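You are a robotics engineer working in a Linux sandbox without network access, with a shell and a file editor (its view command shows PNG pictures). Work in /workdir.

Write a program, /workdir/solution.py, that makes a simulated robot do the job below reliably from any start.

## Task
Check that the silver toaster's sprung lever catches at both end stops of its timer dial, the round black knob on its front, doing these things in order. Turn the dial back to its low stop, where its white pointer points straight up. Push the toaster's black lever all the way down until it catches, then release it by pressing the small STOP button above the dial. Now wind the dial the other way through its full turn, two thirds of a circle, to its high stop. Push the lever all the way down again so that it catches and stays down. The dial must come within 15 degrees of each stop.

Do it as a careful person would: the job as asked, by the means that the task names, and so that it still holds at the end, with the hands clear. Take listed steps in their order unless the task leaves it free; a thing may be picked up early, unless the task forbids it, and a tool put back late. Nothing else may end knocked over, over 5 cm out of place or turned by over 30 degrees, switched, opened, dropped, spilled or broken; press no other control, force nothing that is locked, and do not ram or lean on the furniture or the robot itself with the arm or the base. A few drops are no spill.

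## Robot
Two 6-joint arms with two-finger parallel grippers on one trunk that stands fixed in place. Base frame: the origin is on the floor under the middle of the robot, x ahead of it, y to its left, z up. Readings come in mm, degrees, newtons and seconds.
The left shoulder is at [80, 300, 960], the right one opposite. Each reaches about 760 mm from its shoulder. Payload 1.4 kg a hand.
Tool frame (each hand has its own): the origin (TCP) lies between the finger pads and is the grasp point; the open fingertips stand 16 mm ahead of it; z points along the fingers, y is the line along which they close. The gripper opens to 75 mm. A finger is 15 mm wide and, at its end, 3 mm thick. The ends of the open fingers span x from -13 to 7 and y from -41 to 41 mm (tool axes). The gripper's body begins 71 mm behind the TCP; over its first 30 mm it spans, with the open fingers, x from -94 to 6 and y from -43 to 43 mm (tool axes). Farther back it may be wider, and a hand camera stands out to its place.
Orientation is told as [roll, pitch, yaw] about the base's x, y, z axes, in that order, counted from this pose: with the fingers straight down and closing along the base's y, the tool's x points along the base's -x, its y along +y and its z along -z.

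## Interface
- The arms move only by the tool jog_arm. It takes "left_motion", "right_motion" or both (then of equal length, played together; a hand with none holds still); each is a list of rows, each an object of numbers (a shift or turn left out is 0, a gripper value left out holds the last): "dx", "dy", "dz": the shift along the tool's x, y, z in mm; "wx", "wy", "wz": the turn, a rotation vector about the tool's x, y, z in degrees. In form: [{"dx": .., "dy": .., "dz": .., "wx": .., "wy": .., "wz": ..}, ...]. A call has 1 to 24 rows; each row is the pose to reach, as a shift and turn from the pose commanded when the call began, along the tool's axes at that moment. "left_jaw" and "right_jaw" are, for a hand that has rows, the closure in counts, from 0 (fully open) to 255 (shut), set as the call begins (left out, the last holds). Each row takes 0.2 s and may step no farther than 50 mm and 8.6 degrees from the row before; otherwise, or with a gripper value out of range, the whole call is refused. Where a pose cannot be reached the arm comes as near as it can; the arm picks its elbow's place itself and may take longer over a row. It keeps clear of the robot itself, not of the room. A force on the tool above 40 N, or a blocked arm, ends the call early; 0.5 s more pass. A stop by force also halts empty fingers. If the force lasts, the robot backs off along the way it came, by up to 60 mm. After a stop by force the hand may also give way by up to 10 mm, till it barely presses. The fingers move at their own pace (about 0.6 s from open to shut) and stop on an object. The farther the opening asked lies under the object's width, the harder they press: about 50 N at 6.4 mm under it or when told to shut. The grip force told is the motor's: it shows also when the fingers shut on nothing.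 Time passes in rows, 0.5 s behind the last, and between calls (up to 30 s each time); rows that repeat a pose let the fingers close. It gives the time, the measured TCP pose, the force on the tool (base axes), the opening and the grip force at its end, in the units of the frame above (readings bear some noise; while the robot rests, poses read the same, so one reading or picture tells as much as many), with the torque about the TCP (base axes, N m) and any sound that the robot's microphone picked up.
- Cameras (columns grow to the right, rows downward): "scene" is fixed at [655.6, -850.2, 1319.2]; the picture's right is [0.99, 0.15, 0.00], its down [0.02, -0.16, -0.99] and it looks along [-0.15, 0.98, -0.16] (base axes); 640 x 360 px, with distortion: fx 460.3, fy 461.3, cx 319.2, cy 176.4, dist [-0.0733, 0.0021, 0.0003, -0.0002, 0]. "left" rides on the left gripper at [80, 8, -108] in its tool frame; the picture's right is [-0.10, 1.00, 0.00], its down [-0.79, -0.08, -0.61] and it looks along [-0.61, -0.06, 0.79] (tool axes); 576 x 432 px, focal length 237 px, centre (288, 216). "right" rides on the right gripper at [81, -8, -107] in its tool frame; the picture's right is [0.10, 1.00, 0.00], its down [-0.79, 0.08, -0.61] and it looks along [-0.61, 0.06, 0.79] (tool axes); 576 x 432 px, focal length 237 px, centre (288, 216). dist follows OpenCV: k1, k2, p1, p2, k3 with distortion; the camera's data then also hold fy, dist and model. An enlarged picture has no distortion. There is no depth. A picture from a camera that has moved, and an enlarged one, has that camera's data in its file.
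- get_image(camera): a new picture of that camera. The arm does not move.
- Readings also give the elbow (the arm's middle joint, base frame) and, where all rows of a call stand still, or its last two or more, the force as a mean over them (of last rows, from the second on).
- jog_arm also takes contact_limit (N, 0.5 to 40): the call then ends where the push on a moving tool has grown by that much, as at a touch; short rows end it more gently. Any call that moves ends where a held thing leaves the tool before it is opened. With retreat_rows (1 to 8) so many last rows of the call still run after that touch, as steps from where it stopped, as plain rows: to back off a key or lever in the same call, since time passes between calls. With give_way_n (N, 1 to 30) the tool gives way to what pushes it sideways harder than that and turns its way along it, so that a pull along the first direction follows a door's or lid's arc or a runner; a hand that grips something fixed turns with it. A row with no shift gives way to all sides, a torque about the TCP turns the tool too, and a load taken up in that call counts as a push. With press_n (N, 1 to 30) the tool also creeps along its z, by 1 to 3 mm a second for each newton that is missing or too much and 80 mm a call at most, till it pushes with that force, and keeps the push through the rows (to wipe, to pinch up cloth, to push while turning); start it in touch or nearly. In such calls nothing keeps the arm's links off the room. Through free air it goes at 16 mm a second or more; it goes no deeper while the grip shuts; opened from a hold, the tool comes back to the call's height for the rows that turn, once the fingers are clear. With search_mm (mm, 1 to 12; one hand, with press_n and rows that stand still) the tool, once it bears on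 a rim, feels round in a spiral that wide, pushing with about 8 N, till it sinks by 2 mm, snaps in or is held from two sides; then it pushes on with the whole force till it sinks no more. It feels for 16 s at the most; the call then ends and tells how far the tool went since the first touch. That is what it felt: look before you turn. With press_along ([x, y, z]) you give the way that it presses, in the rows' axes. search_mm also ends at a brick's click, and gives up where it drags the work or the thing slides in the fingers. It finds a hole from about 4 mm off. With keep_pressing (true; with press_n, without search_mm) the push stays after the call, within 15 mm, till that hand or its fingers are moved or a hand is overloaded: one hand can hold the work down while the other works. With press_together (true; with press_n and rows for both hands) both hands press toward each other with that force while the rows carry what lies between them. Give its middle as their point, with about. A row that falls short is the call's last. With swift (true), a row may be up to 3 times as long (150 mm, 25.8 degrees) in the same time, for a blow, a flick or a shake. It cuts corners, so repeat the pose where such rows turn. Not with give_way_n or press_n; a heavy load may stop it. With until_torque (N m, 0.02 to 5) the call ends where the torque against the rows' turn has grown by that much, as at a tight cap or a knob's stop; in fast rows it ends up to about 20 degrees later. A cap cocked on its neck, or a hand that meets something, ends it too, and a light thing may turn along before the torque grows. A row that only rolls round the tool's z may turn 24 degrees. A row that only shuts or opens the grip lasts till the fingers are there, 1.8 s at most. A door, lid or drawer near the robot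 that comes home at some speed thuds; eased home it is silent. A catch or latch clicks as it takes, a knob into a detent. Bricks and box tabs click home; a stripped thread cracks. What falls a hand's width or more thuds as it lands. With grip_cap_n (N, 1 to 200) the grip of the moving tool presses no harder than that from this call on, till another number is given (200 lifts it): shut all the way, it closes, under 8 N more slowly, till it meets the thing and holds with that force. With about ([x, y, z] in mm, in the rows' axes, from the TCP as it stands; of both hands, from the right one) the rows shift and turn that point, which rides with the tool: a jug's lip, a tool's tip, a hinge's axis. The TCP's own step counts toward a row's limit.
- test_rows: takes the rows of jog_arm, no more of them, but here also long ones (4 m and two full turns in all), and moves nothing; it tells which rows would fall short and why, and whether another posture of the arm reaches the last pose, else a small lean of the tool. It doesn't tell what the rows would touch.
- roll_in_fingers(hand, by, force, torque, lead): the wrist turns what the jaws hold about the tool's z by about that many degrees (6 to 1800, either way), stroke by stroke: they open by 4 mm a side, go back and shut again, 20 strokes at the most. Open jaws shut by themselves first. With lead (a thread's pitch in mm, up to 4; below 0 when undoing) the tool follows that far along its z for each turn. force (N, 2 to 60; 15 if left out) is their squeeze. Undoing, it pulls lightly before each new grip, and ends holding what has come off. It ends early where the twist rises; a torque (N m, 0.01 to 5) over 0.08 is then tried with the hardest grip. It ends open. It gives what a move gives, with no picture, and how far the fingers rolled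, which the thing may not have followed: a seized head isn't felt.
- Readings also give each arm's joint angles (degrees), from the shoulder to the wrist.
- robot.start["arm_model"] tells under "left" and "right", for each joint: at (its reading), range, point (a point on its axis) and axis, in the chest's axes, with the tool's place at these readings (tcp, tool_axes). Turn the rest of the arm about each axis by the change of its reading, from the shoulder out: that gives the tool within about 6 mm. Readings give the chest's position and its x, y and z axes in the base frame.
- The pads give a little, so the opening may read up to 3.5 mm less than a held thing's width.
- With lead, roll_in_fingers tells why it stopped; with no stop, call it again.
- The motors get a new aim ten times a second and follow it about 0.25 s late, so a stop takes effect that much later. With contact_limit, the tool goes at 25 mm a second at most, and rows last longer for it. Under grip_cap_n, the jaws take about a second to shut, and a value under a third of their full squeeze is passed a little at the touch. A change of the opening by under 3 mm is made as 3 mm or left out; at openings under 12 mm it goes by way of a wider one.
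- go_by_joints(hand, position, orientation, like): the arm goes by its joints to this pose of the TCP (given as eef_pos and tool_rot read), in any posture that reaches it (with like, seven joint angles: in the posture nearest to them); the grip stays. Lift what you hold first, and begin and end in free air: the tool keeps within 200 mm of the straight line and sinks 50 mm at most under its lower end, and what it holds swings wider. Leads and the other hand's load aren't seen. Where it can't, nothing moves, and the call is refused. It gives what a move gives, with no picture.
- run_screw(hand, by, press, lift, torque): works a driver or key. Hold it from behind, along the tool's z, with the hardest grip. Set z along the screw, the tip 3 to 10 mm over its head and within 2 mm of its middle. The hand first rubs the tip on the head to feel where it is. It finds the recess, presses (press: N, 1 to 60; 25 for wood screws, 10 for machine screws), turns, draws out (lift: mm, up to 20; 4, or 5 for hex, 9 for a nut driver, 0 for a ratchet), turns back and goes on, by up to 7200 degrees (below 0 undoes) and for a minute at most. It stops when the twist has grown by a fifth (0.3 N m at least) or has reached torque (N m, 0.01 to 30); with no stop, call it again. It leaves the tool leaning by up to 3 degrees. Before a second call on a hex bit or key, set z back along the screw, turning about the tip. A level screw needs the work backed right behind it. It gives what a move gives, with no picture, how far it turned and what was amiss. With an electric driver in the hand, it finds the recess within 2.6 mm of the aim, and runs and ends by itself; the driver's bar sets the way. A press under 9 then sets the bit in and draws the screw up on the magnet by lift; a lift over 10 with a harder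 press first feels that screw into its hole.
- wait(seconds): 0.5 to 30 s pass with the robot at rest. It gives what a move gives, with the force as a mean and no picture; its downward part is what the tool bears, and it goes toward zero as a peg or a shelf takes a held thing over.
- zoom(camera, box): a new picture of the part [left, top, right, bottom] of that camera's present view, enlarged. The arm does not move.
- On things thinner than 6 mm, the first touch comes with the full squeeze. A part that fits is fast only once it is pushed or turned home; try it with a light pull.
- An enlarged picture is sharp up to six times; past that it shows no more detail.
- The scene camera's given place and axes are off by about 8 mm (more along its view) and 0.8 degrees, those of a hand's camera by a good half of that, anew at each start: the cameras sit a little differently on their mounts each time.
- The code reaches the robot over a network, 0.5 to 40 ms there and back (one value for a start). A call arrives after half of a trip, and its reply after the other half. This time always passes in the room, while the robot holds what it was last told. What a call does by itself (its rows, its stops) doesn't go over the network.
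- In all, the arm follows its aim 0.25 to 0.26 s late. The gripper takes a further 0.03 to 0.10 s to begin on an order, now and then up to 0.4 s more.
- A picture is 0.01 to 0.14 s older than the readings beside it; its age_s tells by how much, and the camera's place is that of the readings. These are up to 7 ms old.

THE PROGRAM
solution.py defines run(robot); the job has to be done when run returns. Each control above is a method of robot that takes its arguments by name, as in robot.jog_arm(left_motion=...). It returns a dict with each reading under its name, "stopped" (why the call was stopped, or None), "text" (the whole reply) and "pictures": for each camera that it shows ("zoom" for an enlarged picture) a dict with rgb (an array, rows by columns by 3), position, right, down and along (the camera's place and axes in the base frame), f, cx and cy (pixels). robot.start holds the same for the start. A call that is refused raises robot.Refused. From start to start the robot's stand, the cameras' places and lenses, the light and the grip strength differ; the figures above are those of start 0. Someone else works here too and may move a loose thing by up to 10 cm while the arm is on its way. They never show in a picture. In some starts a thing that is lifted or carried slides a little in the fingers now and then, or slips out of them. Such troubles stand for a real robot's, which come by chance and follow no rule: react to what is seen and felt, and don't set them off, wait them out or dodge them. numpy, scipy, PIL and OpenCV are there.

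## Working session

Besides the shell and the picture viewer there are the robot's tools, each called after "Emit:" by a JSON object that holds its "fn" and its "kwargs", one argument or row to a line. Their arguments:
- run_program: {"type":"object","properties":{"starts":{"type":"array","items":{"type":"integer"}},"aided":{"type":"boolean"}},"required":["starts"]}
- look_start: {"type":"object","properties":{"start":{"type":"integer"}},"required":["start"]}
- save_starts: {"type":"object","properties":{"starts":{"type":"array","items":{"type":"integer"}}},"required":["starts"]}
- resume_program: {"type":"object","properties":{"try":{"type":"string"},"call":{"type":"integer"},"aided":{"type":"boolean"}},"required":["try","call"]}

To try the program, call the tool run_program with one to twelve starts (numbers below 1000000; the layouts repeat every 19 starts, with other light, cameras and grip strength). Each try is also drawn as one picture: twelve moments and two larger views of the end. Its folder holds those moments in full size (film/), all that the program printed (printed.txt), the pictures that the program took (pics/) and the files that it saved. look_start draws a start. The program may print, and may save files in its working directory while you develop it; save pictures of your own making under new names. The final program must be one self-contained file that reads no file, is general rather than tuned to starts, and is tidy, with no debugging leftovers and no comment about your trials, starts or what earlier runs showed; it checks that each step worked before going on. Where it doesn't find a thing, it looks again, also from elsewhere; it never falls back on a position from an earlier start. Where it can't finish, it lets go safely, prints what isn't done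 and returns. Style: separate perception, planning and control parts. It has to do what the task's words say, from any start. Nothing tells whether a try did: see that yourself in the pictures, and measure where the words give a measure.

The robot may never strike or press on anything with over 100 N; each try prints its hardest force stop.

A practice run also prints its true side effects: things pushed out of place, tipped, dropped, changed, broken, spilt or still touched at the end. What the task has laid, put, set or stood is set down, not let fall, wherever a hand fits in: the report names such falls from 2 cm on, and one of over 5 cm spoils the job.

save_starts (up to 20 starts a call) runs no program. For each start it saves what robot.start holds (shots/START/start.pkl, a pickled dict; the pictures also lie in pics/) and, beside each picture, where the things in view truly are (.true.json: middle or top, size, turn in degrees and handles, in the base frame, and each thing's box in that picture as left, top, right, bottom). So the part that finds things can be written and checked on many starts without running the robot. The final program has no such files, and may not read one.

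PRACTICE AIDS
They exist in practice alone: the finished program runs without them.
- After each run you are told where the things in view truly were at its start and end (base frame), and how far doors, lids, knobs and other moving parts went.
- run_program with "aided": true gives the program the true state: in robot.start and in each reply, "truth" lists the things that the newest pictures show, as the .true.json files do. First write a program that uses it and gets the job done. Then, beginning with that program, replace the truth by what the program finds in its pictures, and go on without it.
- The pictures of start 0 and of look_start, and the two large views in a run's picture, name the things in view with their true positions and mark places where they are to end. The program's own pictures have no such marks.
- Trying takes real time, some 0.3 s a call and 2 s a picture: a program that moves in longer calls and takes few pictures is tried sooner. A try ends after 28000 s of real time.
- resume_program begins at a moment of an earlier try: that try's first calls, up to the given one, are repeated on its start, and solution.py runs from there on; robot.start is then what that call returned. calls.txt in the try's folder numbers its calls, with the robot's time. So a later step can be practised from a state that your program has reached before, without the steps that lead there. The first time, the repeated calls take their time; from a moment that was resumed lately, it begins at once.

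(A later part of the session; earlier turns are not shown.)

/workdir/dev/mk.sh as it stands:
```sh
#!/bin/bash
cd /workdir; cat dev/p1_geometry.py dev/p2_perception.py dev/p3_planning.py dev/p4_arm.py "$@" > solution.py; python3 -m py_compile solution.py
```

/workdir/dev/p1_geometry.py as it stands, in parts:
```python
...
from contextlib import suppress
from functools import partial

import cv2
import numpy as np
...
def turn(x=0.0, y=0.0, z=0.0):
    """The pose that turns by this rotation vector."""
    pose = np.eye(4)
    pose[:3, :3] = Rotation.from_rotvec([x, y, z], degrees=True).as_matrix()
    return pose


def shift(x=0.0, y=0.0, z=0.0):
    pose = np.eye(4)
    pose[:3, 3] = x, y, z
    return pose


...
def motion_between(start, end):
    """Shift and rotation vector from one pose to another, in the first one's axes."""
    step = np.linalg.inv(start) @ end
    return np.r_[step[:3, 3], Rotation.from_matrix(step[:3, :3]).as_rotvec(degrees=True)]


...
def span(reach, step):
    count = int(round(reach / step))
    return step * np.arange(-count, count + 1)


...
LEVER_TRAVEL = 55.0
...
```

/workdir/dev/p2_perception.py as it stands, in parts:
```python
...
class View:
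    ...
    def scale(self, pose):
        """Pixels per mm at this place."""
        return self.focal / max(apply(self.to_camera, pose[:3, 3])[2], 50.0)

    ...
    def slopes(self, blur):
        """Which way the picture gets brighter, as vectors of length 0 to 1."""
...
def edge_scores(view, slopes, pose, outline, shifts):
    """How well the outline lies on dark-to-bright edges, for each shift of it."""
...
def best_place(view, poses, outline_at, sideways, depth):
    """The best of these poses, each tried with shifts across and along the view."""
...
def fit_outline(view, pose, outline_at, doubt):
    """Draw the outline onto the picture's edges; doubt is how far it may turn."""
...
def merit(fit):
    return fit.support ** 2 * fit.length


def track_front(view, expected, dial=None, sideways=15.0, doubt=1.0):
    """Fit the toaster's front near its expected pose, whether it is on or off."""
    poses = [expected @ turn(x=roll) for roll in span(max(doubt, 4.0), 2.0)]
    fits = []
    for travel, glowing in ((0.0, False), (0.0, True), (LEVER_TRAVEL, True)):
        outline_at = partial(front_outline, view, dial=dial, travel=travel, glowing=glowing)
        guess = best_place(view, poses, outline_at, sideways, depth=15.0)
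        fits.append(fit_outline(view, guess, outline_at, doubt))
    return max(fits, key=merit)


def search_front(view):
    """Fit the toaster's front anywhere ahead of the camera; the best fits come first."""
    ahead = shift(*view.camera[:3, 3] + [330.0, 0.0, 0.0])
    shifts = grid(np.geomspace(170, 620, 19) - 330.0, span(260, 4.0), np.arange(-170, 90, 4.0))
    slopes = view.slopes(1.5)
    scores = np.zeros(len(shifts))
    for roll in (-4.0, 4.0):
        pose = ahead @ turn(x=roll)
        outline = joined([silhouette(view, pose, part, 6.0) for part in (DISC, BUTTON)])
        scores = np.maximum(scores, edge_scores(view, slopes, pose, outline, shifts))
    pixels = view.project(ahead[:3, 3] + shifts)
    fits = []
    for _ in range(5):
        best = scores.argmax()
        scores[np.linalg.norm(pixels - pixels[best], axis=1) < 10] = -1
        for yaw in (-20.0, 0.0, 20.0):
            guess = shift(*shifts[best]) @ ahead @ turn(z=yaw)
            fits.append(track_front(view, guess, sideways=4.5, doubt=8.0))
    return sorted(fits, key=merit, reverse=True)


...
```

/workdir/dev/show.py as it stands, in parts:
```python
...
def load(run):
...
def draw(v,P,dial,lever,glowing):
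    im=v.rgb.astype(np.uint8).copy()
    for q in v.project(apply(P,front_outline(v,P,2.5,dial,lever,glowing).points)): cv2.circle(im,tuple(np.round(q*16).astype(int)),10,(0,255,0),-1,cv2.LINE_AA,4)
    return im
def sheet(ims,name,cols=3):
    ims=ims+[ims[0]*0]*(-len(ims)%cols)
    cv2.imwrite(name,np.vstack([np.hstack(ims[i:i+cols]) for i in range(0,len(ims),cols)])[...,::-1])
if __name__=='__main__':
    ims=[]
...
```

```bash
cd /workdir && python3 - <<'EOF'
import pickle, numpy as np
np.set_printoptions(precision=1,suppress=True,linewidth=200)
L=pickle.load(open('runs/008_start13/log.pkl','rb'))
for i in range(78,87):
    n,kw,r=L[i]
    print(i,n,{k:(len(v) if isinstance(v,list) and k=='left_motion' else v) for k,v in kw.items()}, r.get('time'), r.get('left_joint angles'), r.get('left_eef_pos'), r.get('left_tool_rot'), r.get('left_ft_force'))
print(L[82][2]['text'])
print(L[0][2]['arm_model']['left']['range'])
for row in L[82][1]['left_motion'][:5]: print({k:round(v,2) for k,v in row.items()})
EOF
```

```text
78 zoom {'camera': 'left', 'box': [46, 154, 389, 411]} None None None None None
79 jog_arm {'left_motion': 1, 'left_jaw': 255, 'grip_cap_n': 15.0} 132.7 [26.6, 38.1, 0.0, 113.4, -60.7, 90.9, 87.6] [572.1, -2.7, 976.2] [-89.2, -2.4, 64.2] [-0.7, -0.1, 1.5]
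80 jog_arm {'left_motion': 24} 138.1 [41.1, 41.8, 0.0, 70.2, 12.4, 133.2, 7.8] [573.1, -2.3, 971.6] [33.4, -60.4, -29.6] [-5.7, 5.3, 0.3]
81 jog_arm {'left_motion': 14} 141.4 [46.2, 56.4, 0.0, 56.3, 9.2, 155.9, -31.0] [572.1, -1.3, 971.4] [75.8, -28.6, -60.1] [-6.9, 7.5, 0.3]
82 jog_arm {'left_motion': 1, 'left_jaw': 146, 'grip_cap_n': 15.0} 143.2 [46.0, 56.3, 0.0, 56.3, 9.1, 155.9, -30.5] [573.1, -0.3, 971.7] [75.8, -29.3, -59.8] [-0.2, 0.0, -0.8]
83 jog_arm {'left_motion': 4} 144.7 [49.3, 47.4, 0.0, 68.2, 10.5, 158.3, -25.3] [529.8, 0.7, 985.6] [75.5, -29.8, -59.8] [3.5, -4.8, 1.3]
84 go_by_joints {'hand': 'left', 'position': [529.8, 0.7, 985.6], 'orientation': [75.50000000000001, -29.800000000000004, -59.8], 'like': [49.3, 47.4, 0.0, 68.2, 10.5, 158.3, -25.3]} 145.5 [49.3, 47.4, 0.0, 68.3, 10.5, 158.3, -25.3] [529.9, 1.4, 984.5] [75.4, -29.6, -59.8] [-2.0, 4.1, -0.2]
85 jog_arm {'left_motion': 1, 'left_jaw': 255, 'grip_cap_n': 15.0} 147.8 [49.3, 47.4, 0.0, 68.3, 10.5, 158.3, -25.4] [529.9, 1.3, 984.8] [75.4, -29.6, -59.8] [-0.3, 0.2, -0.2]
86 jog_arm {'left_motion': 17} 151.8 [41.8, 19.2, 0.0, 84.4, 18.3, 126.3, 22.9] [506.2, 14.6, 1060.3] [-5.7, -64.7, 5.4] [0.9, -0.9, -0.6]
time: 143.2
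left_eef_pos: [573.1, -0.3, 971.7]
left_tool_rot: [75.8, -29.3, -59.8]
left_ft_force: [-0.2, 0.0, -0.8]
left_mean force: [-0.36, 0.19, -0.31]
left_ft_torque: [-0.03, -0.01, -0.03]
left_finger_gap: 31.9
left_grip_force: 0.1
left_joint angles: [46.0, 56.3, 0.0, 56.3, 9.1, 155.9, -30.5]
left_elbow: [226.1, 128.0, 1107.0]
left hand out of reach, approached as far as the arm can: row 1 (row 1: the arm can't take that pose from this posture; short by 0.0 mm and 4.0 degrees)
right_eef_pos: [305.3, -301.9, 884.0]
right_tool_rot: [-0.3, 0.0, 0.0]
right_ft_force: [-0.1, -0.7, 0.2]
right_mean force: [0.29, -0.02, 0.33]
right_ft_torque: [-0.02, 0.02, 0.01]
right_finger_gap: 74.9
right_grip_force: 0.2
right_joint angles: [-0.2, 8.0, 0.0, 118.4, 53.6, 90.3, -0.2]
right_elbow: [116.9, -300.0, 1221.1]
left joints allow a turn about the tool's z of: [80.0, -150.0]
chest position: [-0.2, -0.0, 960.1]
chest axes: [[1.0, 0.0, 0.0], [0.0, 1.0, 0.0], [0.0, 0.0, 1.0]]
[[-148.0, 173.0], [-88.0, 118.0], [0.0, 0.0], [2.0, 175.0], [-88.0, 88.0], [2.0, 178.0], [-118.0, 118.0]]
{'dx': 0.0, 'dy': 0.0, 'dz': 0.0, 'wx': 0.0, 'wy': 0.0, 'wz': 0.0}
```

View /workdir/runs/008_start13/film.png

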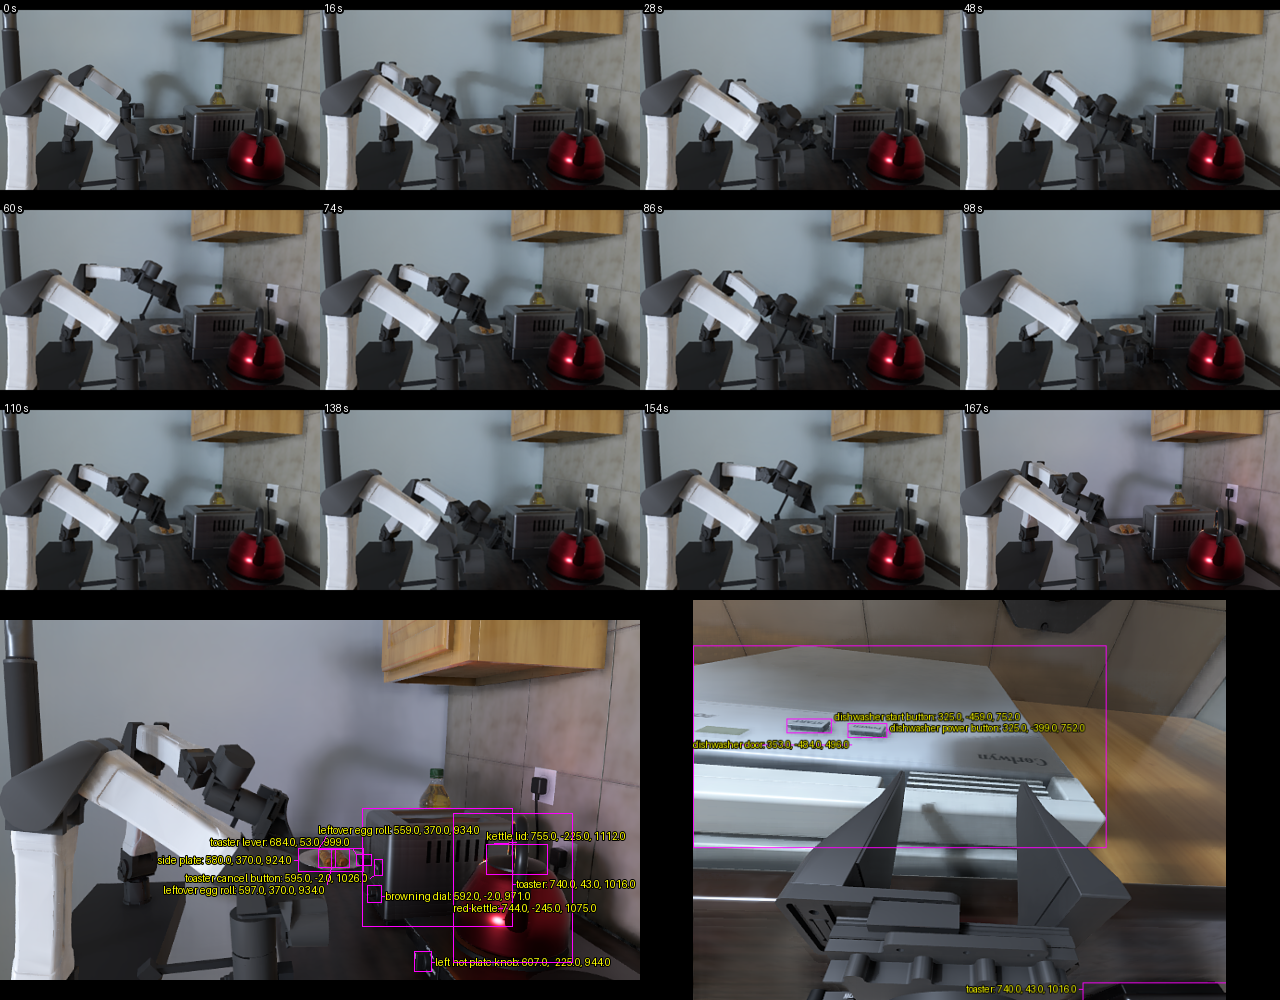

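```bash
cd /workdir && sed -n 1,30p runs/008_start13/printed.txt | cut -c1-170; cp solution.py /tmp/sol_rec.py; dev/mk.sh dev/p5_job.py; python3 dev/show.py pics/s.png 3 008_start13:36,38,40 008_start9:38,40 008_start8:72
```

```text
mount [-7.4  2.5  8.3 -0.6 -0.3  0.2]
search [(0.95, 453), (0.95, 453), (0.92, 292), (0.66, 330), (0.63, 307), (0.58, 270)] [598.5  -4.6 976.3  -1.6   2.6   0.7]
8 18.1 find_toaster:inspect P [597.   -5.5 974.6  -2.1   0.1   0.4] 0.84 429 dial 99.0 lev -2.5 lead [-125.5   13.8   92.9] gap 0.0 lag [-0.1 -1.1 -0.9] [ 0.3 -0.   0.4]
10 19.9 find_toaster:inspect P [598.8  -3.3 975.3  -2.1   0.2   0.3] 0.9 423 dial 99.3 lev 0.5 lead [-81.1  12.   85.2] gap 0.0 lag [ 3.  -1.5  0.5] [-0.1 -0.2 -0.1]
13 24.0 rehearse P [598.3  -2.  975.1  -2.1   0.3   0.6] 0.95 258 dial 99.3 lev None lead [-52.7  -0.9  12.8] gap 31.9 lag [ 0.6  0.3 -6.3] [-0.1  0.7  0.1]
15 27.6 rehearse P [597.1  -4.  974.2  -2.3  -0.    0.2] 0.91 388 dial 99.3 lev 0.0 lead [-53.3   3.7  16.4] gap 31.9 lag [-0.1 -2.3 -2.2] [0.3 0.1 0.1]
17 31.2 rehearse P [597.   -4.4 973.9  -2.2  -0.5  -0.5] 0.91 430 dial 99.3 lev 0.0 lead [-54.    1.6  14.1] gap 31.9 lag [-1.3 -0.8 -4.3] [0.7 0.2 0. ]
19 33.0 stroke:align P [599.4  -1.6 973.5  -2.2  -0.7  -0.3] 0.93 498 dial 99.3 lev 0.0 lead [-27.6  -1.1   4.3] gap 31.9 lag [ 2.1 -0.3 -4.7] [ 0.5  0.3 -0.3]
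21 35.2 stroke:align P [598.9  -1.  973.6  -2.1  -0.4   0. ] 0.92 483 dial 99.3 lev -0.5 lead [-11.9   1.1   0.9] gap 31.9 lag [ 2.6  0.3 -5.3] [ 0.6  0.5 -0. ]
29 50.4 turn_dial:inspect P [597.4  -5.3 976.3  -2.2   0.3   0.3] 0.89 444 dial -0.7 lev 0.5 lead [-78.5  16.6  80.8] gap 0.0 lag [-1.8  0.7 10.9] [-0.4 -1.   0. ]
31 52.8 latch_lever:align P [599.9  -3.7 977.2  -1.8  -0.5   0.8] 0.96 439 dial -0.7 lev 0.0 lead [-41.5  74.3 133.6] gap 0.0 lag [ 1.6  0.5 -1.8] [ 0.4  0.7 -0.5]
33 54.4 latch_lever:align P [599.8  -3.8 977.3  -1.8  -0.2   1. ] 1.0 382 dial -0.7 lev 0.0 lead [-11.5  75.5 131.2] gap 0.0 lag [ 1.9  0.  -3.4] [ 0.7  0.3 -0.3]
36 60.4 latch_lever P [598.7  -6.1 977.6  -1.2  -0.5   0.4] 0.9 237 dial -0.7 lev 55.0 lead [-19.8  76.9 132.5] gap 0.0 lag [-0.3 -2.6 -1.7] [ 0.3  0.7 -0.2]
38 63.0 press_stop:align P [597.1  -5.4 975.1  -2.1   0.    0.4] 0.67 301 dial -0.9 lev 54.0 lead [-41.4  -2.3  60.5] gap 0.0 lag [ 1.1 -1.4 -6.1] [0.3 0.1 0.3]
40 64.7 press_stop:align P [599.2  -2.9 975.1  -1.   -2.2   0. ] 0.83 247 dial -1.2 lev 55.0 lead [-16.5  -1.4  59.5] gap 0.0 lag [ 2.   0.2 -5. ] [ 0.5  0.9 -0.3]
      ! 43 68.4 None ['heard: pop']
46 71.3 press_stop:inspect P [597.3  -5.9 975.9  -2.2   0.2   0.3] 0.88 433 dial -0.5 lev 0.5 lead [-78.8  14.6  87.8] gap 0.0 lag [-4.   2.7  3. ] [0.  0.1 0.1]
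49 78.9 rehearse P [597.3  -3.8 973.4  -2.2  -0.3  -0.3] 0.9 436 dial -0.5 lev 0.0 lead [-52.5  -0.9  18.4] gap 31.9 lag [-1.6 -0.3 -8. ] [0.9 0.7 0.4]
51 82.6 rehearse P [599.2  -0.8 974.3  -2.5  -0.1   0.7] 0.92 384 dial -0.5 lev 0.0 lead [-55.9   0.7  10.7] gap 31.9 lag [0.6 1.3 6.6] [-1.  -0.3  0. ]
53 86.2 rehearse P [598.6  -1.5 975.9  -2.2  -0.    0.7] 0.93 255 dial -0.9 lev None lead [-51.8   1.   11.7] gap 31.9 lag [-0.3  0.7  6.9] [-1.3 -0.6  0.2]
55 87.9 stroke:align P [599.4  -1.5 975.7  -2.2  -0.1   1.2] 0.89 204 dial -0.9 lev None lead [-26.6  -0.4  -2.9] gap 31.9 lag [ 3.1 -0.6 -1.4] [-0.2 -0.1 -0.2]
57 89.7 stroke:align P [599.3  -1.9 975.6  -2.2  -0.2   1.1] 0.89 187 dial -0.9 lev None lead [-11.8   0.1  -2.1] gap 31.9 lag [ 1.3  0.7 -4.3] [ 0.3  0.5 -0.2]
65 108.7 turn_dial:inspect P [598.7  -3.1 975.9  -2.3   0.2   0.4] 0.87 441 dial 84.2 lev 0.5 lead [-81.4  12.7  86.3] gap 0.0 lag [-0.6  1.   5.6] [-1.1 -0.6  0. ]
68 114.2 rehearse P [597.6  -4.1 973.4  -2.3  -0.6   0.4] 0.91 396 dial 84.2 lev 0.0 lead [-51.8   2.3  18.2] gap 31.9 lag [-1.1 -0.1 -7.6] [0.9 0.1 0.4]
70 118.2 rehearse P [598.8  -1.3 975.3  -2.4   0.1   0.6] 0.96 358 dial 84.5 lev -0.5 lead [-54.   -1.9  10.1] gap 31.9 lag [0.1 0.7 6.7] [-0.8 -0.5 -0.1]
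72 122.1 rehearse P [597.7  -1.3 976.6  -5.6   0.2   0.6] 0.84 115 dial 84.5 lev None lead [-52.2  -2.3  13.1] gap 31.9 lag [-0.1  1.4  6. ] [-1.  -0.6 -0.3]
74 126.3 rehearse P [596.6  -0.6 976.2  -2.8   0.4  -0.9] 0.96 160 dial 84.5 lev None lead [-51.5  -2.3  11.9] gap 31.9 lag [-1.1  0.4 -5.1] [-0.   0.5 -0.1]
76 128.0 stroke:align P [597.5  -0.  976.3  -2.6  -0.1  -0.5] 0.93 150 dial 84.5 lev None lead [-27.3  -2.7   1.4] gap 31.9 lag [ 2.1  0.  -6.1] [ 0.8  0.3 -0.1]
78 130.0 stroke:align P [596.9   0.2 976.4  -2.7   0.1   0.9] 0.96 114 dial 84.5 lev None lead [-11.9  -2.5  -0.1] gap 31.9 lag [ 2.1  0.4 -5.5] [0.7 0.2 0.1]
      ! 82 143.2 None ["left hand out of reach, approached as far as the arm can: row 1 (row 1: the arm can't take that pose from this posture; short by 0.0 mm and 4.0 de
```

View /workdir/pics/s.png

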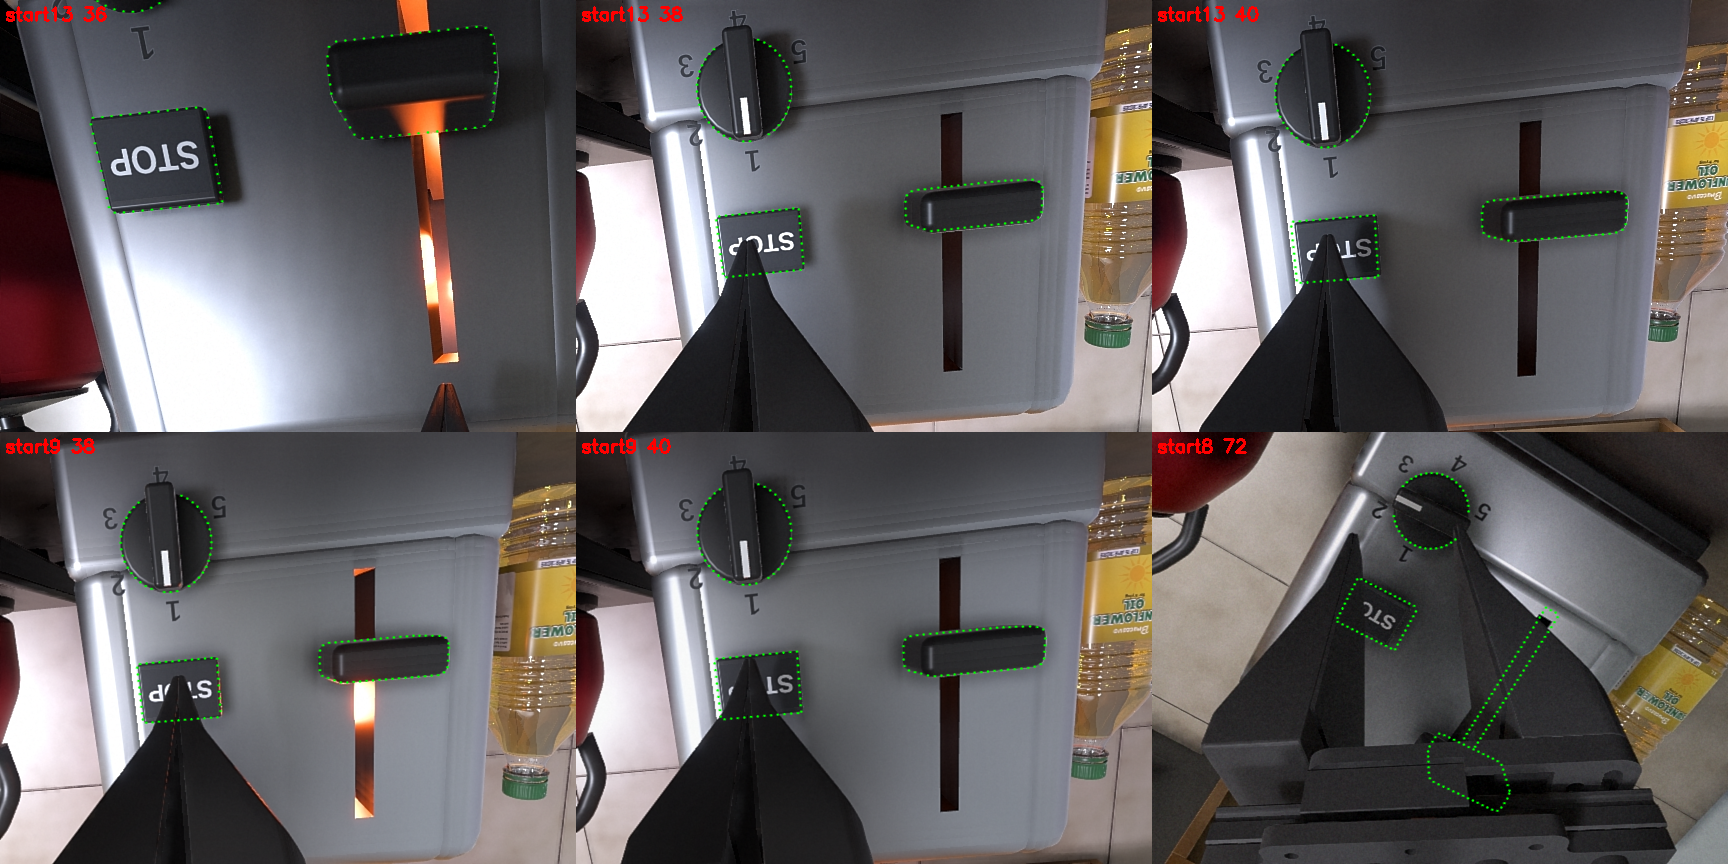

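```bash
cd /workdir && cat dev/show.py | head -60; cat > dev/one.py <<'EOF'
exec(open('dev/show.py').read().split("if __name__")[0])
ims=[]
for run,i in (('008_start8',72),('008_start13',72)):
    V,P,L=load('runs/'+run)
    v=V[i](); anchor=P[65][0]; expected=shift(*P[70][0][:3,3]-anchor[:3,3])@anchor
    print(run,'anchor',motion_between(np.eye(4),anchor))
    for roll in (-4,-2,0,2,4):
        for travel,glow in ((0,False),(0,True)):
            oa=partial(front_outline,v,dial=84.5,travel=travel,glowing=glow)
            g=best_place(v,[expected@turn(x=roll)],oa,15,15)
            sc=edge_scores(v,v.slopes(max(1,v.scale(g))),g,oa(g,4.0),np.zeros((1,3)))[0]
            f=fit_outline(v,g,oa,1.0)
            print(roll,glow,round(float(sc),3),motion_between(np.eye(4),g)[:3],motion_between(np.eye(4),f.pose),round(f.support,2),f.length,round(merit(f)))
            if roll in(-4,0) and not glow:
                im=draw(v,f.pose,84.5,0,False); ims.append(cv2.resize(im[0:300,100:460],None,fx=2.2,fy=2.2))
sheet(ims,'pics/s.png',2)
EOF
python3 dev/one.py
```

```text
"""python3 dev/show.py run out.png cols idx...  : draws the fit of these calls (pose from printed.txt)"""
import pickle,sys,re
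exec(open('dev/p1_geometry.py').read()+open('dev/p2_perception.py').read())
np.set_printoptions(precision=1,suppress=True,linewidth=200)
def load(run):
    L=pickle.load(open(run+'/log.pkl','rb')); txt=open(run+'/printed.txt').read()
    nums=lambda s:np.array(s.split(),float)
    m=re.search(r'mount \[(.*?)\]',txt); M=moved(np.eye(4),nums(m.group(1))) if m else np.eye(4)
    P={int(m.group(1)):(moved(np.eye(4),nums(m.group(3))),m.group(2),m.group(4),m.group(5)) for m in re.finditer(r'^(\d+) [\d.]+ (\S+) P \[(.*?)\].*?dial (\S+) lev (\S+)',txt,re.M)}
    V={}; r=L[0][2]
    for i,(n,kw,x) in enumerate(L):
        if n in('jog_arm','go_by_joints','wait'): r=x
        if n in('get_image','zoom'): V[i]=(lambda x=x,r=r:View(list(x['pictures'].values())[0],tool_pose(r['left_eef_pos'],r['left_tool_rot']),r['left_finger_gap'],M))
    return V,P,L
def draw(v,P,dial,lever,glowing):
    im=v.rgb.astype(np.uint8).copy()
    for q in v.project(apply(P,front_outline(v,P,2.5,dial,lever,glowing).points)): cv2.circle(im,tuple(np.round(q*16).astype(int)),10,(0,255,0),-1,cv2.LINE_AA,4)
    return im
def sheet(ims,name,cols=3):
    ims=ims+[ims[0]*0]*(-len(ims)%cols)
    cv2.imwrite(name,np.vstack([np.hstack(ims[i:i+cols]) for i in range(0,len(ims),cols)])[...,::-1])
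if __name__=='__main__':
    ims=[]
    for spec in sys.argv[3:]:
        run,idx=spec.split(':'); V,P,L=load('runs/'+run)
        for i in map(int,idx.split(',')):
            v=V[i]()
            if i in P:
                p,tag,d,l=P[i]; down=l!='None' and float(l)>30
                im=draw(v,p,None if d=='None' else float(d),55 if down else 0,down)
            else: im=v.rgb.astype(np.uint8).copy()
            im=cv2.resize(im,(576,432)); cv2.putText(im,f'{run[4:]} {i}',(5,20),0,.6,(255,0,0),2); ims.append(im)
    sheet(ims,sys.argv[1],int(sys.argv[2]))
008_start8 anchor [600.3  51.3 969.5  -0.8   0.3   1.2]
-4 False 0.193 [610.8  50.6 968.6] [601.7  49.5 968.6  -4.6  -0.    1.3] 0.76 103.5 60
-4 True 0.291 [610.8  50.6 968.6] [601.7  49.5 968.6  -4.6  -0.    1.3] 0.76 103.5 60
-2 False 0.198 [610.8  50.6 968.6] [602.1  49.5 968.6  -0.9   0.6   1.4] 0.85 115.5 83
-2 True 0.307 [605.8  50.1 968.4] [602.2  49.4 968.5  -0.    0.9   1. ] 0.91 117.0 96
0 False 0.196 [610.8  50.6 968.6] [602.2  49.4 968.5   0.2   0.9   0.9] 0.88 120.0 93
0 True 0.294 [610.8  50.6 968.6] [602.2  49.4 968.5   0.2   0.9   1. ] 0.92 118.5 100
2 False 0.177 [605.8  51.4 967.6] [602.1  49.5 968.5   0.3   0.8   0.9] 0.88 120.0 93
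2 True 0.263 [605.8  51.4 967.6] [602.1  49.5 968.5   0.3   0.8   0.9] 0.92 118.5 100
4 False 0.143 [610.7  49.3 969.4] [602.   49.4 968.5   3.7   0.8   1. ] 0.66 94.5 42
4 True 0.24 [610.8  50.6 968.6] [602.   49.5 968.5   0.5   0.7   1. ] 0.93 121.5 105
008_start13 anchor [598.7  -3.1 975.9  -2.3   0.2   0.4]
-4 False 0.218 [603.4  -0.2 976.8] [597.7  -1.4 976.6  -5.6   0.8  -0.4] 0.79 126.0 78
-4 True 0.33 [603.4  -0.2 976.8] [597.7  -1.4 976.6  -5.6   0.8  -0.4] 0.79 126.0 79
-2 False 0.205 [608.4   0.1 977.1] [597.8  -1.4 976.6  -3.8   1.1  -0.7] 0.7 117.0 58
-2 True 0.333 [603.4  -0.2 976.8] [597.6  -1.4 976.6  -5.5   0.7  -0.4] 0.77 123.0 74
0 False 0.218 [608.1   2.1 977.5] [597.9  -1.4 976.6  -2.4   1.   -0.2] 0.78 132.0 80
0 True 0.299 [598.5   0.8 975.7] [598.2  -1.2 976.6  -2.7   0.3   1.4] 0.82 124.5 84
2 False 0.196 [608.2   4.7 975.9] [595.5   1.6 975.7  -0.5   1.6  -1.3] 0.58 96.0 32
2 True 0.284 [598.5   2.  974.9] [598.   -1.3 976.6  -1.9   0.7   0.7] 0.89 135.0 107
4 False 0.207 [602.9   6.4 976. ] [596.9   2.6 976.1  -0.2   1.3  -1.5] 0.6 100.5 36
4 True 0.269 [602.9   6.4 976. ] [596.8   2.6 976.   -1.1   1.   -0.6] 0.61 93.0 35
```

View /workdir/pics/s.png

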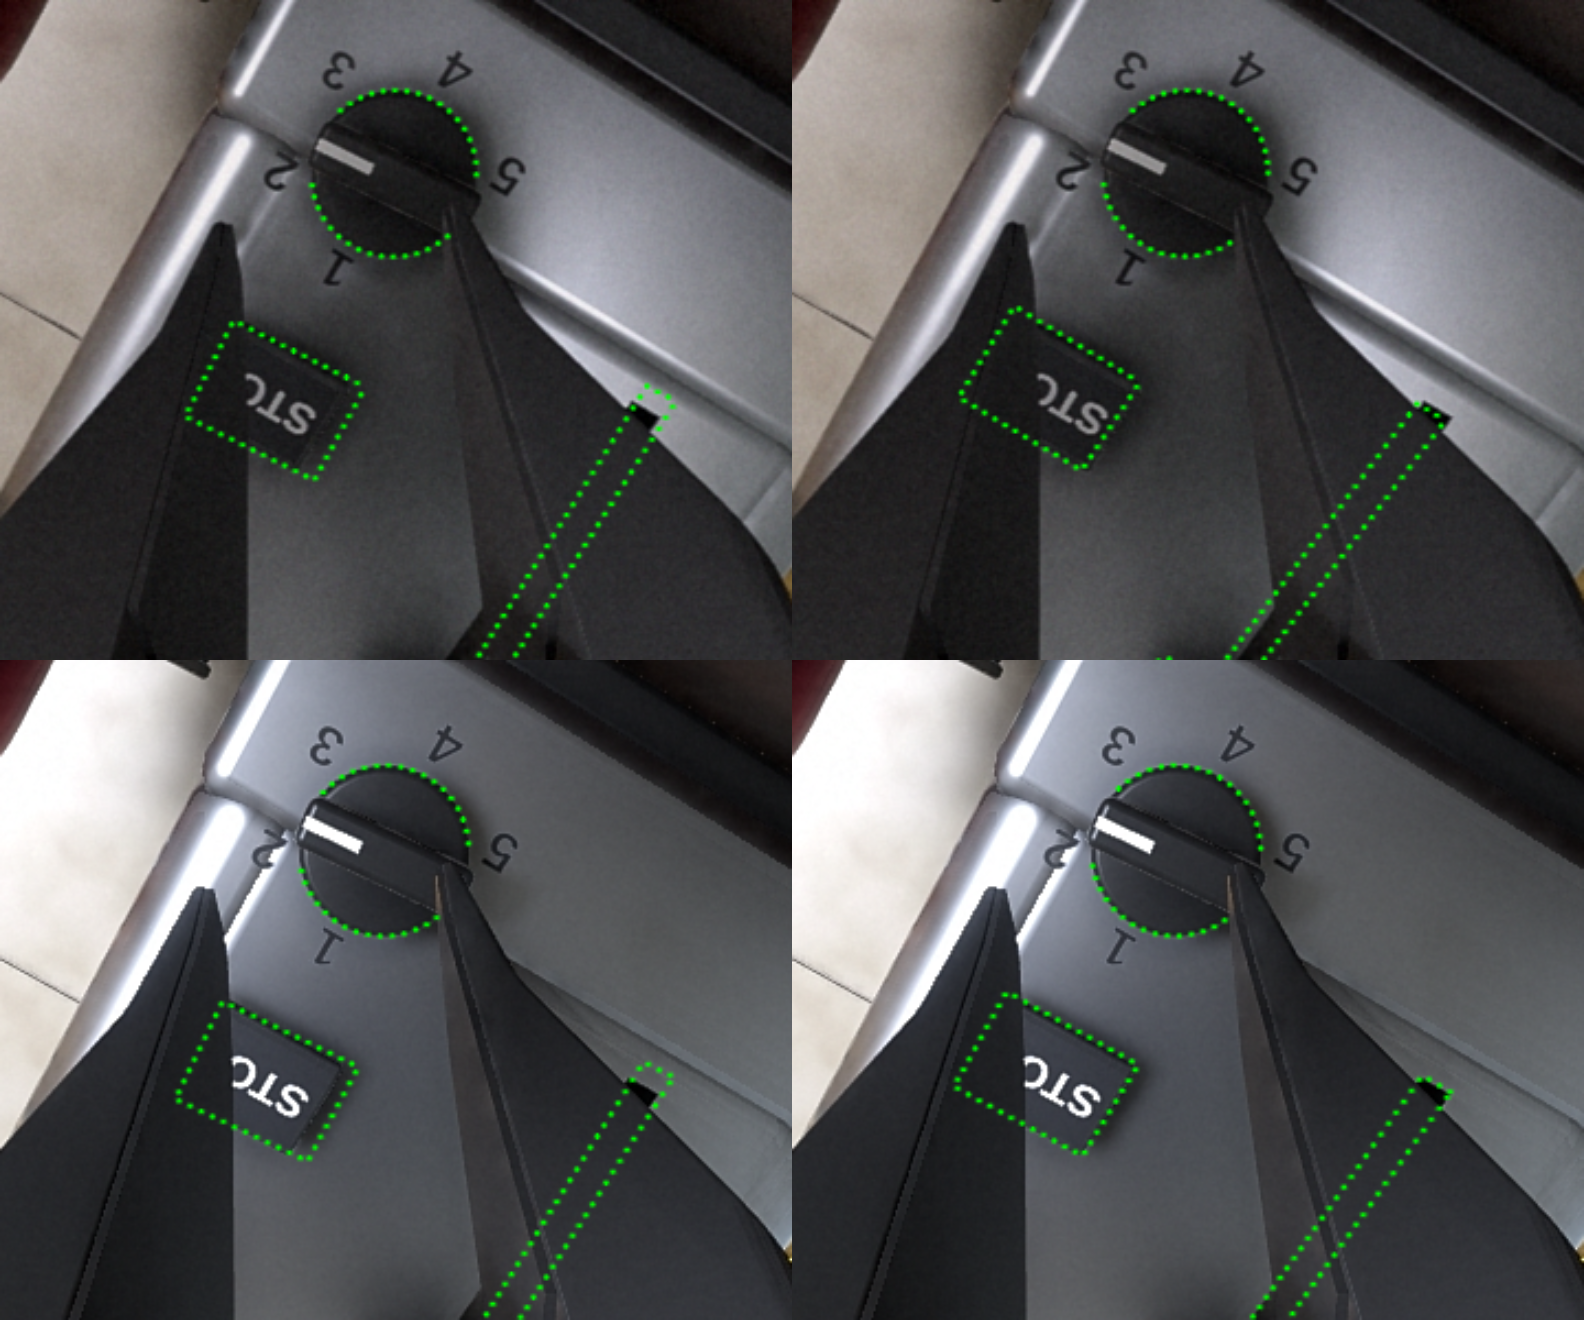

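```bash
cd /workdir && cat dev/replay.py; nproc; python3 - <<'EOF'
p='dev/p2_perception.py'; s=open(p).read()
old=s[s.index("def track_front"):s.index("def search_front")]
new='''def track_front(view, expected, dial=None, sideways=15.0, doubt=1.0):
    """Fit the toaster's front near its expected pose, whether it is on or off."""
    poses = [expected @ turn(x=roll) for roll in span(max(doubt, 4.0), 2.0)]
    trials = []
    for travel, glowing in product((0.0, LEVER_TRAVEL), (False, True)):
        outline_at = partial(front_outline, view, dial=dial, travel=travel, glowing=glowing)
        guess = best_place(view, poses, outline_at, sideways, depth=15.0)
        trials.append((fit_outline(view, guess, outline_at, doubt), outline_at))
    fit, outline_at = max(trials, key=lambda trial: merit(trial[0]))
    # A shadow beside a control can pass for its edge and leave the fit turned about the dial.
    turned = [fit_outline(view, fit.pose @ turn(x=roll), outline_at, doubt) for roll in (-4.0, 4.0)]
    return max([fit, *turned], key=merit)


'''
open('/tmp/old_track.py','w').write(old.replace('def track_front','def old_track'))
open(p,'w').write(s.replace(old,new))
p='dev/p1_geometry.py'; s=open(p).read()
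open(p,'w').write(s.replace("from functools import partial\n","from functools import partial\nfrom itertools import product\n"))
EOF
cat > dev/cmp.py <<'EOF'
import time,glob
exec(open('dev/show.py').read().split("if __name__")[0]); exec(open('/tmp/old_track.py').read())
def one(run):
    V,P,L=load(run); out=[]; idx=sorted(P); anchor=P[idx[1]][0]; prev=anchor; dial=None
    for i in idx[1:]:
        v=V[i](); ex=shift(*prev[:3,3]-anchor[:3,3])@anchor
        d=None if P[i][1].endswith('turn_dial:inspect') else dial
        t=time.process_time(); a=old_track(v,ex,d); t1=time.process_time(); b=track_front(v,ex,d); t2=time.process_time()
        ra=motion_between(anchor,a.pose); rb=motion_between(anchor,b.pose)
        out.append((run,i,P[i][1],a.support,b.support,ra[3],rb[3],t1-t,t2-t1,np.linalg.norm(ra[:3]-rb[:3]),rb[4],rb[5]))
        prev=P[i][0]; dial=None if P[i][2]=='None' else float(P[i][2])
        if P[i][1].endswith('inspect'): anchor=P[i][0]
    return out
from multiprocessing import Pool
with Pool(4) as p: R=sum(p.map(one,sorted(glob.glob('runs/00[78]_*'))),[])
A=np.array([r[3:] for r in R]); print(len(R),'min support',A[:,:2].min(0).round(2).tolist(),'max|roll|',abs(A[:,2:4]).max(0),'time',A[:,4:6].mean(0).round(2).tolist(),'max dpos',A[:,6].max(), 'max tilt',abs(A[:,7:]).max(0))
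for r in R:
    if min(r[3:5])<0.78 or max(abs(r[5]),abs(r[6]))>2.2 or r[9]>1: print(r[:3],np.round(r[3:],2).tolist())
EOF
OMP_NUM_THREADS=1 python3 dev/cmp.py
```

```text
"""python3 dev/replay.py runs... : refit every look from a disturbed prior"""
import os; os.environ['OMP_NUM_THREADS']='1'; os.environ['OPENBLAS_NUM_THREADS']='1'
exec(open('dev/show.py').read().split("if __name__")[0])
from multiprocessing import Pool
cv2.setNumThreads(1)
def one(run):
    V,P,L=load(run); rng=np.random.default_rng(0); out=[]
    for i,(p,tag,d,l) in P.items():
        if i not in V: continue
        v=V[i](); e=moved(p,np.r_[rng.uniform(-11,11,3),rng.uniform(-1.5,1.5,3)])
        f=track_front(v,e,None if d=='None' or rng.random()<.3 else float(d))
        tip=apply(np.linalg.inv(p),v.tool[:3,3]); err=np.linalg.norm(apply(f.pose,tip)-apply(p,tip))
        nd=read_dial(v,f.pose); out.append((run[5:],i,tag,round(float(f.support),2),int(f.length),round(float(err),1),d,nd and round(nd,1),l,read_lever(v,f.pose)))
    return out
if __name__=='__main__':
    R=[x for o in Pool(min(os.cpu_count(),8)).map(one,sys.argv[1:]) for x in o]
    for tag in sorted({r[2] for r in R}):
        S=np.array([r[3:6] for r in R if r[2]==tag]); print(f'{tag:26s} n={len(S)} support min {S[:,0].min():.2f} med {np.median(S[:,0]):.2f} length min {S[:,1].min():.0f} err med {np.median(S[:,2]):.1f} max {S[:,2].max():.1f}')
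    for r in R:
        if r[3]<.72 or r[5]>2.5 or (r[6]!='None' and (r[7] is None or abs(float(r[6])-r[7])>4)): print(r)
2
424 min support [0.67, 0.72] max|roll| [4.1 2.8] time [0.26, 0.42] max dpos 0.7311605077579557 max tilt [2.2 2.3]
('runs/007_start1', 42, 'press_stop:align') [0.87, 0.78, 0.47, 0.63, 0.25, 0.47, 0.23, -1.06, 0.61]
('runs/007_start1', 46, 'press_stop:align') [0.77, 0.72, 0.89, 0.9, 0.28, 0.38, 0.24, -1.32, 0.59]
('runs/007_start1', 78, 'rehearse') [0.83, 0.93, -3.82, 1.39, 0.27, 0.42, 0.49, 0.54, -0.08]
('runs/007_start1', 110, 'rehearse') [0.83, 0.88, -4.05, 0.12, 0.23, 0.4, 0.46, 0.18, -0.21]
('runs/007_start1', 136, 'latch_and_leave:inspect') [0.83, 0.75, 0.32, 0.27, 0.28, 0.36, 0.1, 0.54, -0.1]
('runs/007_start4', 80, 'rehearse') [0.79, 0.84, -3.67, 0.34, 0.2, 0.44, 0.32, 0.4, 0.1]
('runs/007_start6', 52, 'press_stop:align') [0.84, 0.76, 0.34, 0.44, 0.3, 0.42, 0.19, -0.57, 0.48]
('runs/007_start6', 90, 'rehearse') [0.8, 0.9, -3.03, 0.55, 0.23, 0.4, 0.27, -0.28, 0.0]
('runs/007_start7', 75, 'rehearse') [0.82, 0.87, -2.91, -0.24, 0.23, 0.37, 0.36, -0.07, 0.13]
('runs/007_start7', 107, 'latch_and_leave:inspect') [0.85, 0.76, 0.15, 0.09, 0.22, 0.41, 0.19, 0.68, 0.25]
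('runs/008_start10', 102, 'latch_and_leave:inspect') [0.87, 0.77, 0.31, 0.24, 0.25, 0.38, 0.11, 0.46, 0.21]
('runs/008_start11', 40, 'press_stop:align') [0.85, 0.77, 0.27, 0.48, 0.28, 0.47, 0.33, -0.62, 0.37]
('runs/008_start11', 96, 'latch_and_leave:inspect') [0.86, 0.77, 0.3, 0.24, 0.23, 0.42, 0.12, 0.39, -0.24]
('runs/008_start12', 40, 'press_stop:align') [0.84, 0.76, 0.3, 0.33, 0.29, 0.4, 0.13, -0.14, 0.71]
('runs/008_start12', 74, 'rehearse') [0.82, 0.87, -3.8, 0.14, 0.19, 0.38, 0.62, 0.57, 0.14]
('runs/008_start13', 38, 'press_stop:align') [0.67, 0.87, 0.05, 0.24, 0.25, 0.45, 0.12, -0.05, 0.52]
('runs/008_start13', 72, 'rehearse') [0.84, 0.85, -3.35, -2.83, 0.2, 0.38, 0.09, -0.06, 0.49]
('runs/008_start8', 72, 'rehearse') [0.76, 0.88, -3.79, 0.99, 0.22, 0.39, 0.52, 0.5, -0.19]
('runs/008_start9', 38, 'press_stop:align') [0.81, 0.75, 0.21, 0.33, 0.26, 0.45, 0.16, -0.66, 0.44]
('runs/008_start9', 40, 'press_stop:align') [0.78, 0.91, 0.43, 0.05, 0.25, 0.45, 0.08, 0.28, 0.72]
('runs/008_start9', 72, 'rehearse') [0.87, 0.89, -4.1, -0.62, 0.23, 0.31, 0.48, 0.41, 0.31]
('runs/008_start9', 74, 'rehearse') [0.94, 1.0, -2.31, -1.15, 0.26, 0.42, 0.32, 0.87, 0.25]
```

```bash
cd /workdir && ls runs/008_start13; python3 - <<'EOF'
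import pickle,glob,numpy as np
for d in sorted(glob.glob('runs/00[678]_*')):
    L=pickle.load(open(d+'/log.pkl','rb'))
    print('==',d)
    for i,(n,kw,r) in enumerate(L):
        if n in('jog_arm','go_by_joints') and 'heard' in r['text']:
            h=[l for l in r['text'].splitlines() if l.startswith('heard')]
            print('  ',i,r['time'],h)
            if 'pop' in h[0]:
                for k in range(i-3,i+2):
                    if L[k][0]=='jog_arm': print('        ',k,len(L[k][1]['left_motion']),L[k][2]['left_eef_pos'],L[k][2]['left_ft_force'])
EOF
```

```text
calls.txt
film
film.png
log.pkl
pics
printed.txt
solution.py
== runs/006_start0
   60 86.3 ['heard: pop, click']
         57 2 [621.5, 49.7, 1031.5] [-6.8, 3.4, -2.3]
         59 3 [628.8, 49.2, 1028.3] [-13.5, 6.8, -4.2]
         60 2 [629.9, 48.5, 1027.6] [-8.3, 3.7, -2.0]
         61 4 [596.2, 49.8, 1031.6] [9.9, -5.1, 2.3]
== runs/006_start1
   52 75.1 ['heard: pop, click']
         50 4 [565.3, -4.0, 1045.2] [-9.6, 7.4, -4.2]
         51 2 [566.3, -4.5, 1045.5] [-6.9, 4.2, -2.1]
         52 2 [567.3, -5.1, 1046.4] [-8.8, 6.2, -3.4]
         53 4 [530.9, -4.9, 1045.9] [1.7, -0.2, 0.4]
== runs/006_start2
   43 65.7 ['heard: pop, click']
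         40 3 [563.8, 45.1, 1038.4] [-9.2, 5.5, -3.8]
         42 4 [572.4, 45.5, 1037.3] [-3.8, 1.8, -0.5]
         43 2 [573.6, 44.9, 1036.6] [-10.5, 6.1, -3.7]
         44 4 [540.1, 45.6, 1036.6] [7.0, -4.8, 2.0]
== runs/007_start1
   49 73.8 ['heard: pop, click']
         47 4 [569.4, -10.4, 1048.8] [-6.5, 5.0, -2.0]
         48 2 [569.6, -10.5, 1044.0] [-6.6, 3.8, -2.4]
         49 2 [571.1, -11.8, 1045.9] [-7.4, 4.1, -1.9]
         50 4 [534.9, -10.8, 1045.0] [4.8, -3.6, 1.2]
== runs/007_start3
   47 74.3 ['heard: pop, click']
         45 3 [624.9, 45.7, 1036.9] [-8.1, 3.8, -2.5]
         46 2 [625.4, 45.2, 1036.3] [-10.4, 6.5, -3.6]
         47 2 [626.8, 44.6, 1036.3] [-8.0, 3.2, -1.8]
         48 4 [592.9, 46.1, 1038.7] [6.1, -3.3, 2.3]
== runs/007_start4
   49 73.8 ['heard: pop, click']
         47 3 [581.0, 1.8, 1024.2] [-6.2, 3.3, -2.7]
         48 2 [581.6, 1.1, 1024.3] [-6.8, 3.3, -2.1]
         49 2 [582.2, 0.7, 1024.7] [-8.8, 3.9, -2.7]
         50 4 [547.8, 0.3, 1027.3] [5.9, -5.0, 1.2]
== runs/007_start5
   51 73.5 ['heard: pop, click']
         49 3 [573.8, 44.6, 1039.9] [-7.1, 4.3, -2.2]
         50 2 [574.2, 44.0, 1038.9] [-6.2, 2.7, -2.1]
         51 2 [575.1, 43.6, 1040.3] [-6.8, 2.5, -2.8]
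         52 4 [540.2, 44.6, 1039.7] [8.1, -4.7, 2.4]
== runs/007_start6
   55 78.2 ['heard: pop, click']
         53 4 [626.2, 48.6, 1035.6] [-7.2, 4.7, -3.4]
         54 2 [626.8, 48.5, 1035.7] [-7.8, 3.1, -2.3]
         55 2 [628.1, 47.8, 1036.0] [-7.4, 3.2, -2.2]
         56 4 [592.3, 47.1, 1035.9] [2.9, -0.7, 0.2]
== runs/007_start7
   46 71.5 ['heard: pop, click']
         43 2 [575.9, 2.6, 1022.6] [-5.7, 4.4, -2.2]
         45 3 [584.0, -0.7, 1024.5] [-6.8, 3.1, -1.8]
         46 2 [585.4, -0.7, 1023.3] [-6.3, 2.6, -2.3]
         47 4 [551.8, 1.8, 1025.3] [5.7, -4.4, 2.2]
== runs/008_start10
   49 72.7 ['heard: pop, click']
         47 4 [580.7, -2.0, 1028.6] [-9.9, 6.1, -3.3]
         48 2 [581.2, -2.5, 1028.5] [-6.6, 3.4, -2.1]
         49 2 [582.0, -2.7, 1028.4] [-6.6, 3.5, -2.6]
         50 4 [548.7, -1.5, 1032.7] [5.2, -3.5, 1.9]
== runs/008_start11
   43 68.4 ['heard: pop, click']
         41 4 [575.1, 44.3, 1033.7] [-6.7, 3.0, -2.1]
         42 2 [575.8, 43.9, 1033.6] [-6.2, 3.4, -1.5]
         43 2 [576.9, 43.5, 1033.6] [-7.4, 4.3, -1.6]
         44 4 [542.1, 45.1, 1038.2] [7.2, -5.7, 2.0]
== runs/008_start12
   45 69.1 ['heard: click, pop']
         43 4 [625.6, 47.5, 1035.5] [-12.2, 4.8, -3.7]
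         44 2 [625.9, 46.8, 1033.4] [-8.6, 4.1, -2.4]
         45 2 [626.9, 45.4, 1034.3] [-8.4, 3.2, -2.5]
         46 4 [592.6, 45.3, 1032.7] [8.9, -5.8, 1.5]
== runs/008_start13
   43 68.4 ['heard: pop']
         41 4 [577.8, -1.0, 1032.9] [-1.1, -1.2, 1.4]
         42 2 [578.1, -0.7, 1028.0] [-5.7, 3.3, -1.3]
         43 2 [578.9, -1.4, 1029.0] [-6.6, 2.7, -1.8]
         44 4 [543.6, -3.2, 1033.7] [4.8, -4.2, 0.9]
== runs/008_start8
   43 68.2 ['heard: pop, click']
         41 4 [579.2, 49.3, 1026.4] [-8.3, 5.1, -3.7]
         42 2 [579.9, 48.6, 1025.3] [-7.2, 3.6, -2.0]
         43 2 [580.6, 48.3, 1025.2] [-8.0, 3.9, -2.4]
         44 4 [546.4, 47.4, 1026.6] [6.9, -5.2, 1.6]
== runs/008_start9
   43 69.0 ['heard: pop, click']
         41 4 [634.8, 49.9, 1017.6] [-8.4, 2.5, -2.3]
         42 2 [635.6, 49.3, 1017.8] [-14.1, 7.1, -3.4]
         43 2 [636.4, 48.4, 1018.4] [-9.9, 3.7, -2.2]
         44 4 [600.5, 49.1, 1021.0] [10.2, -5.3, 1.9]
```

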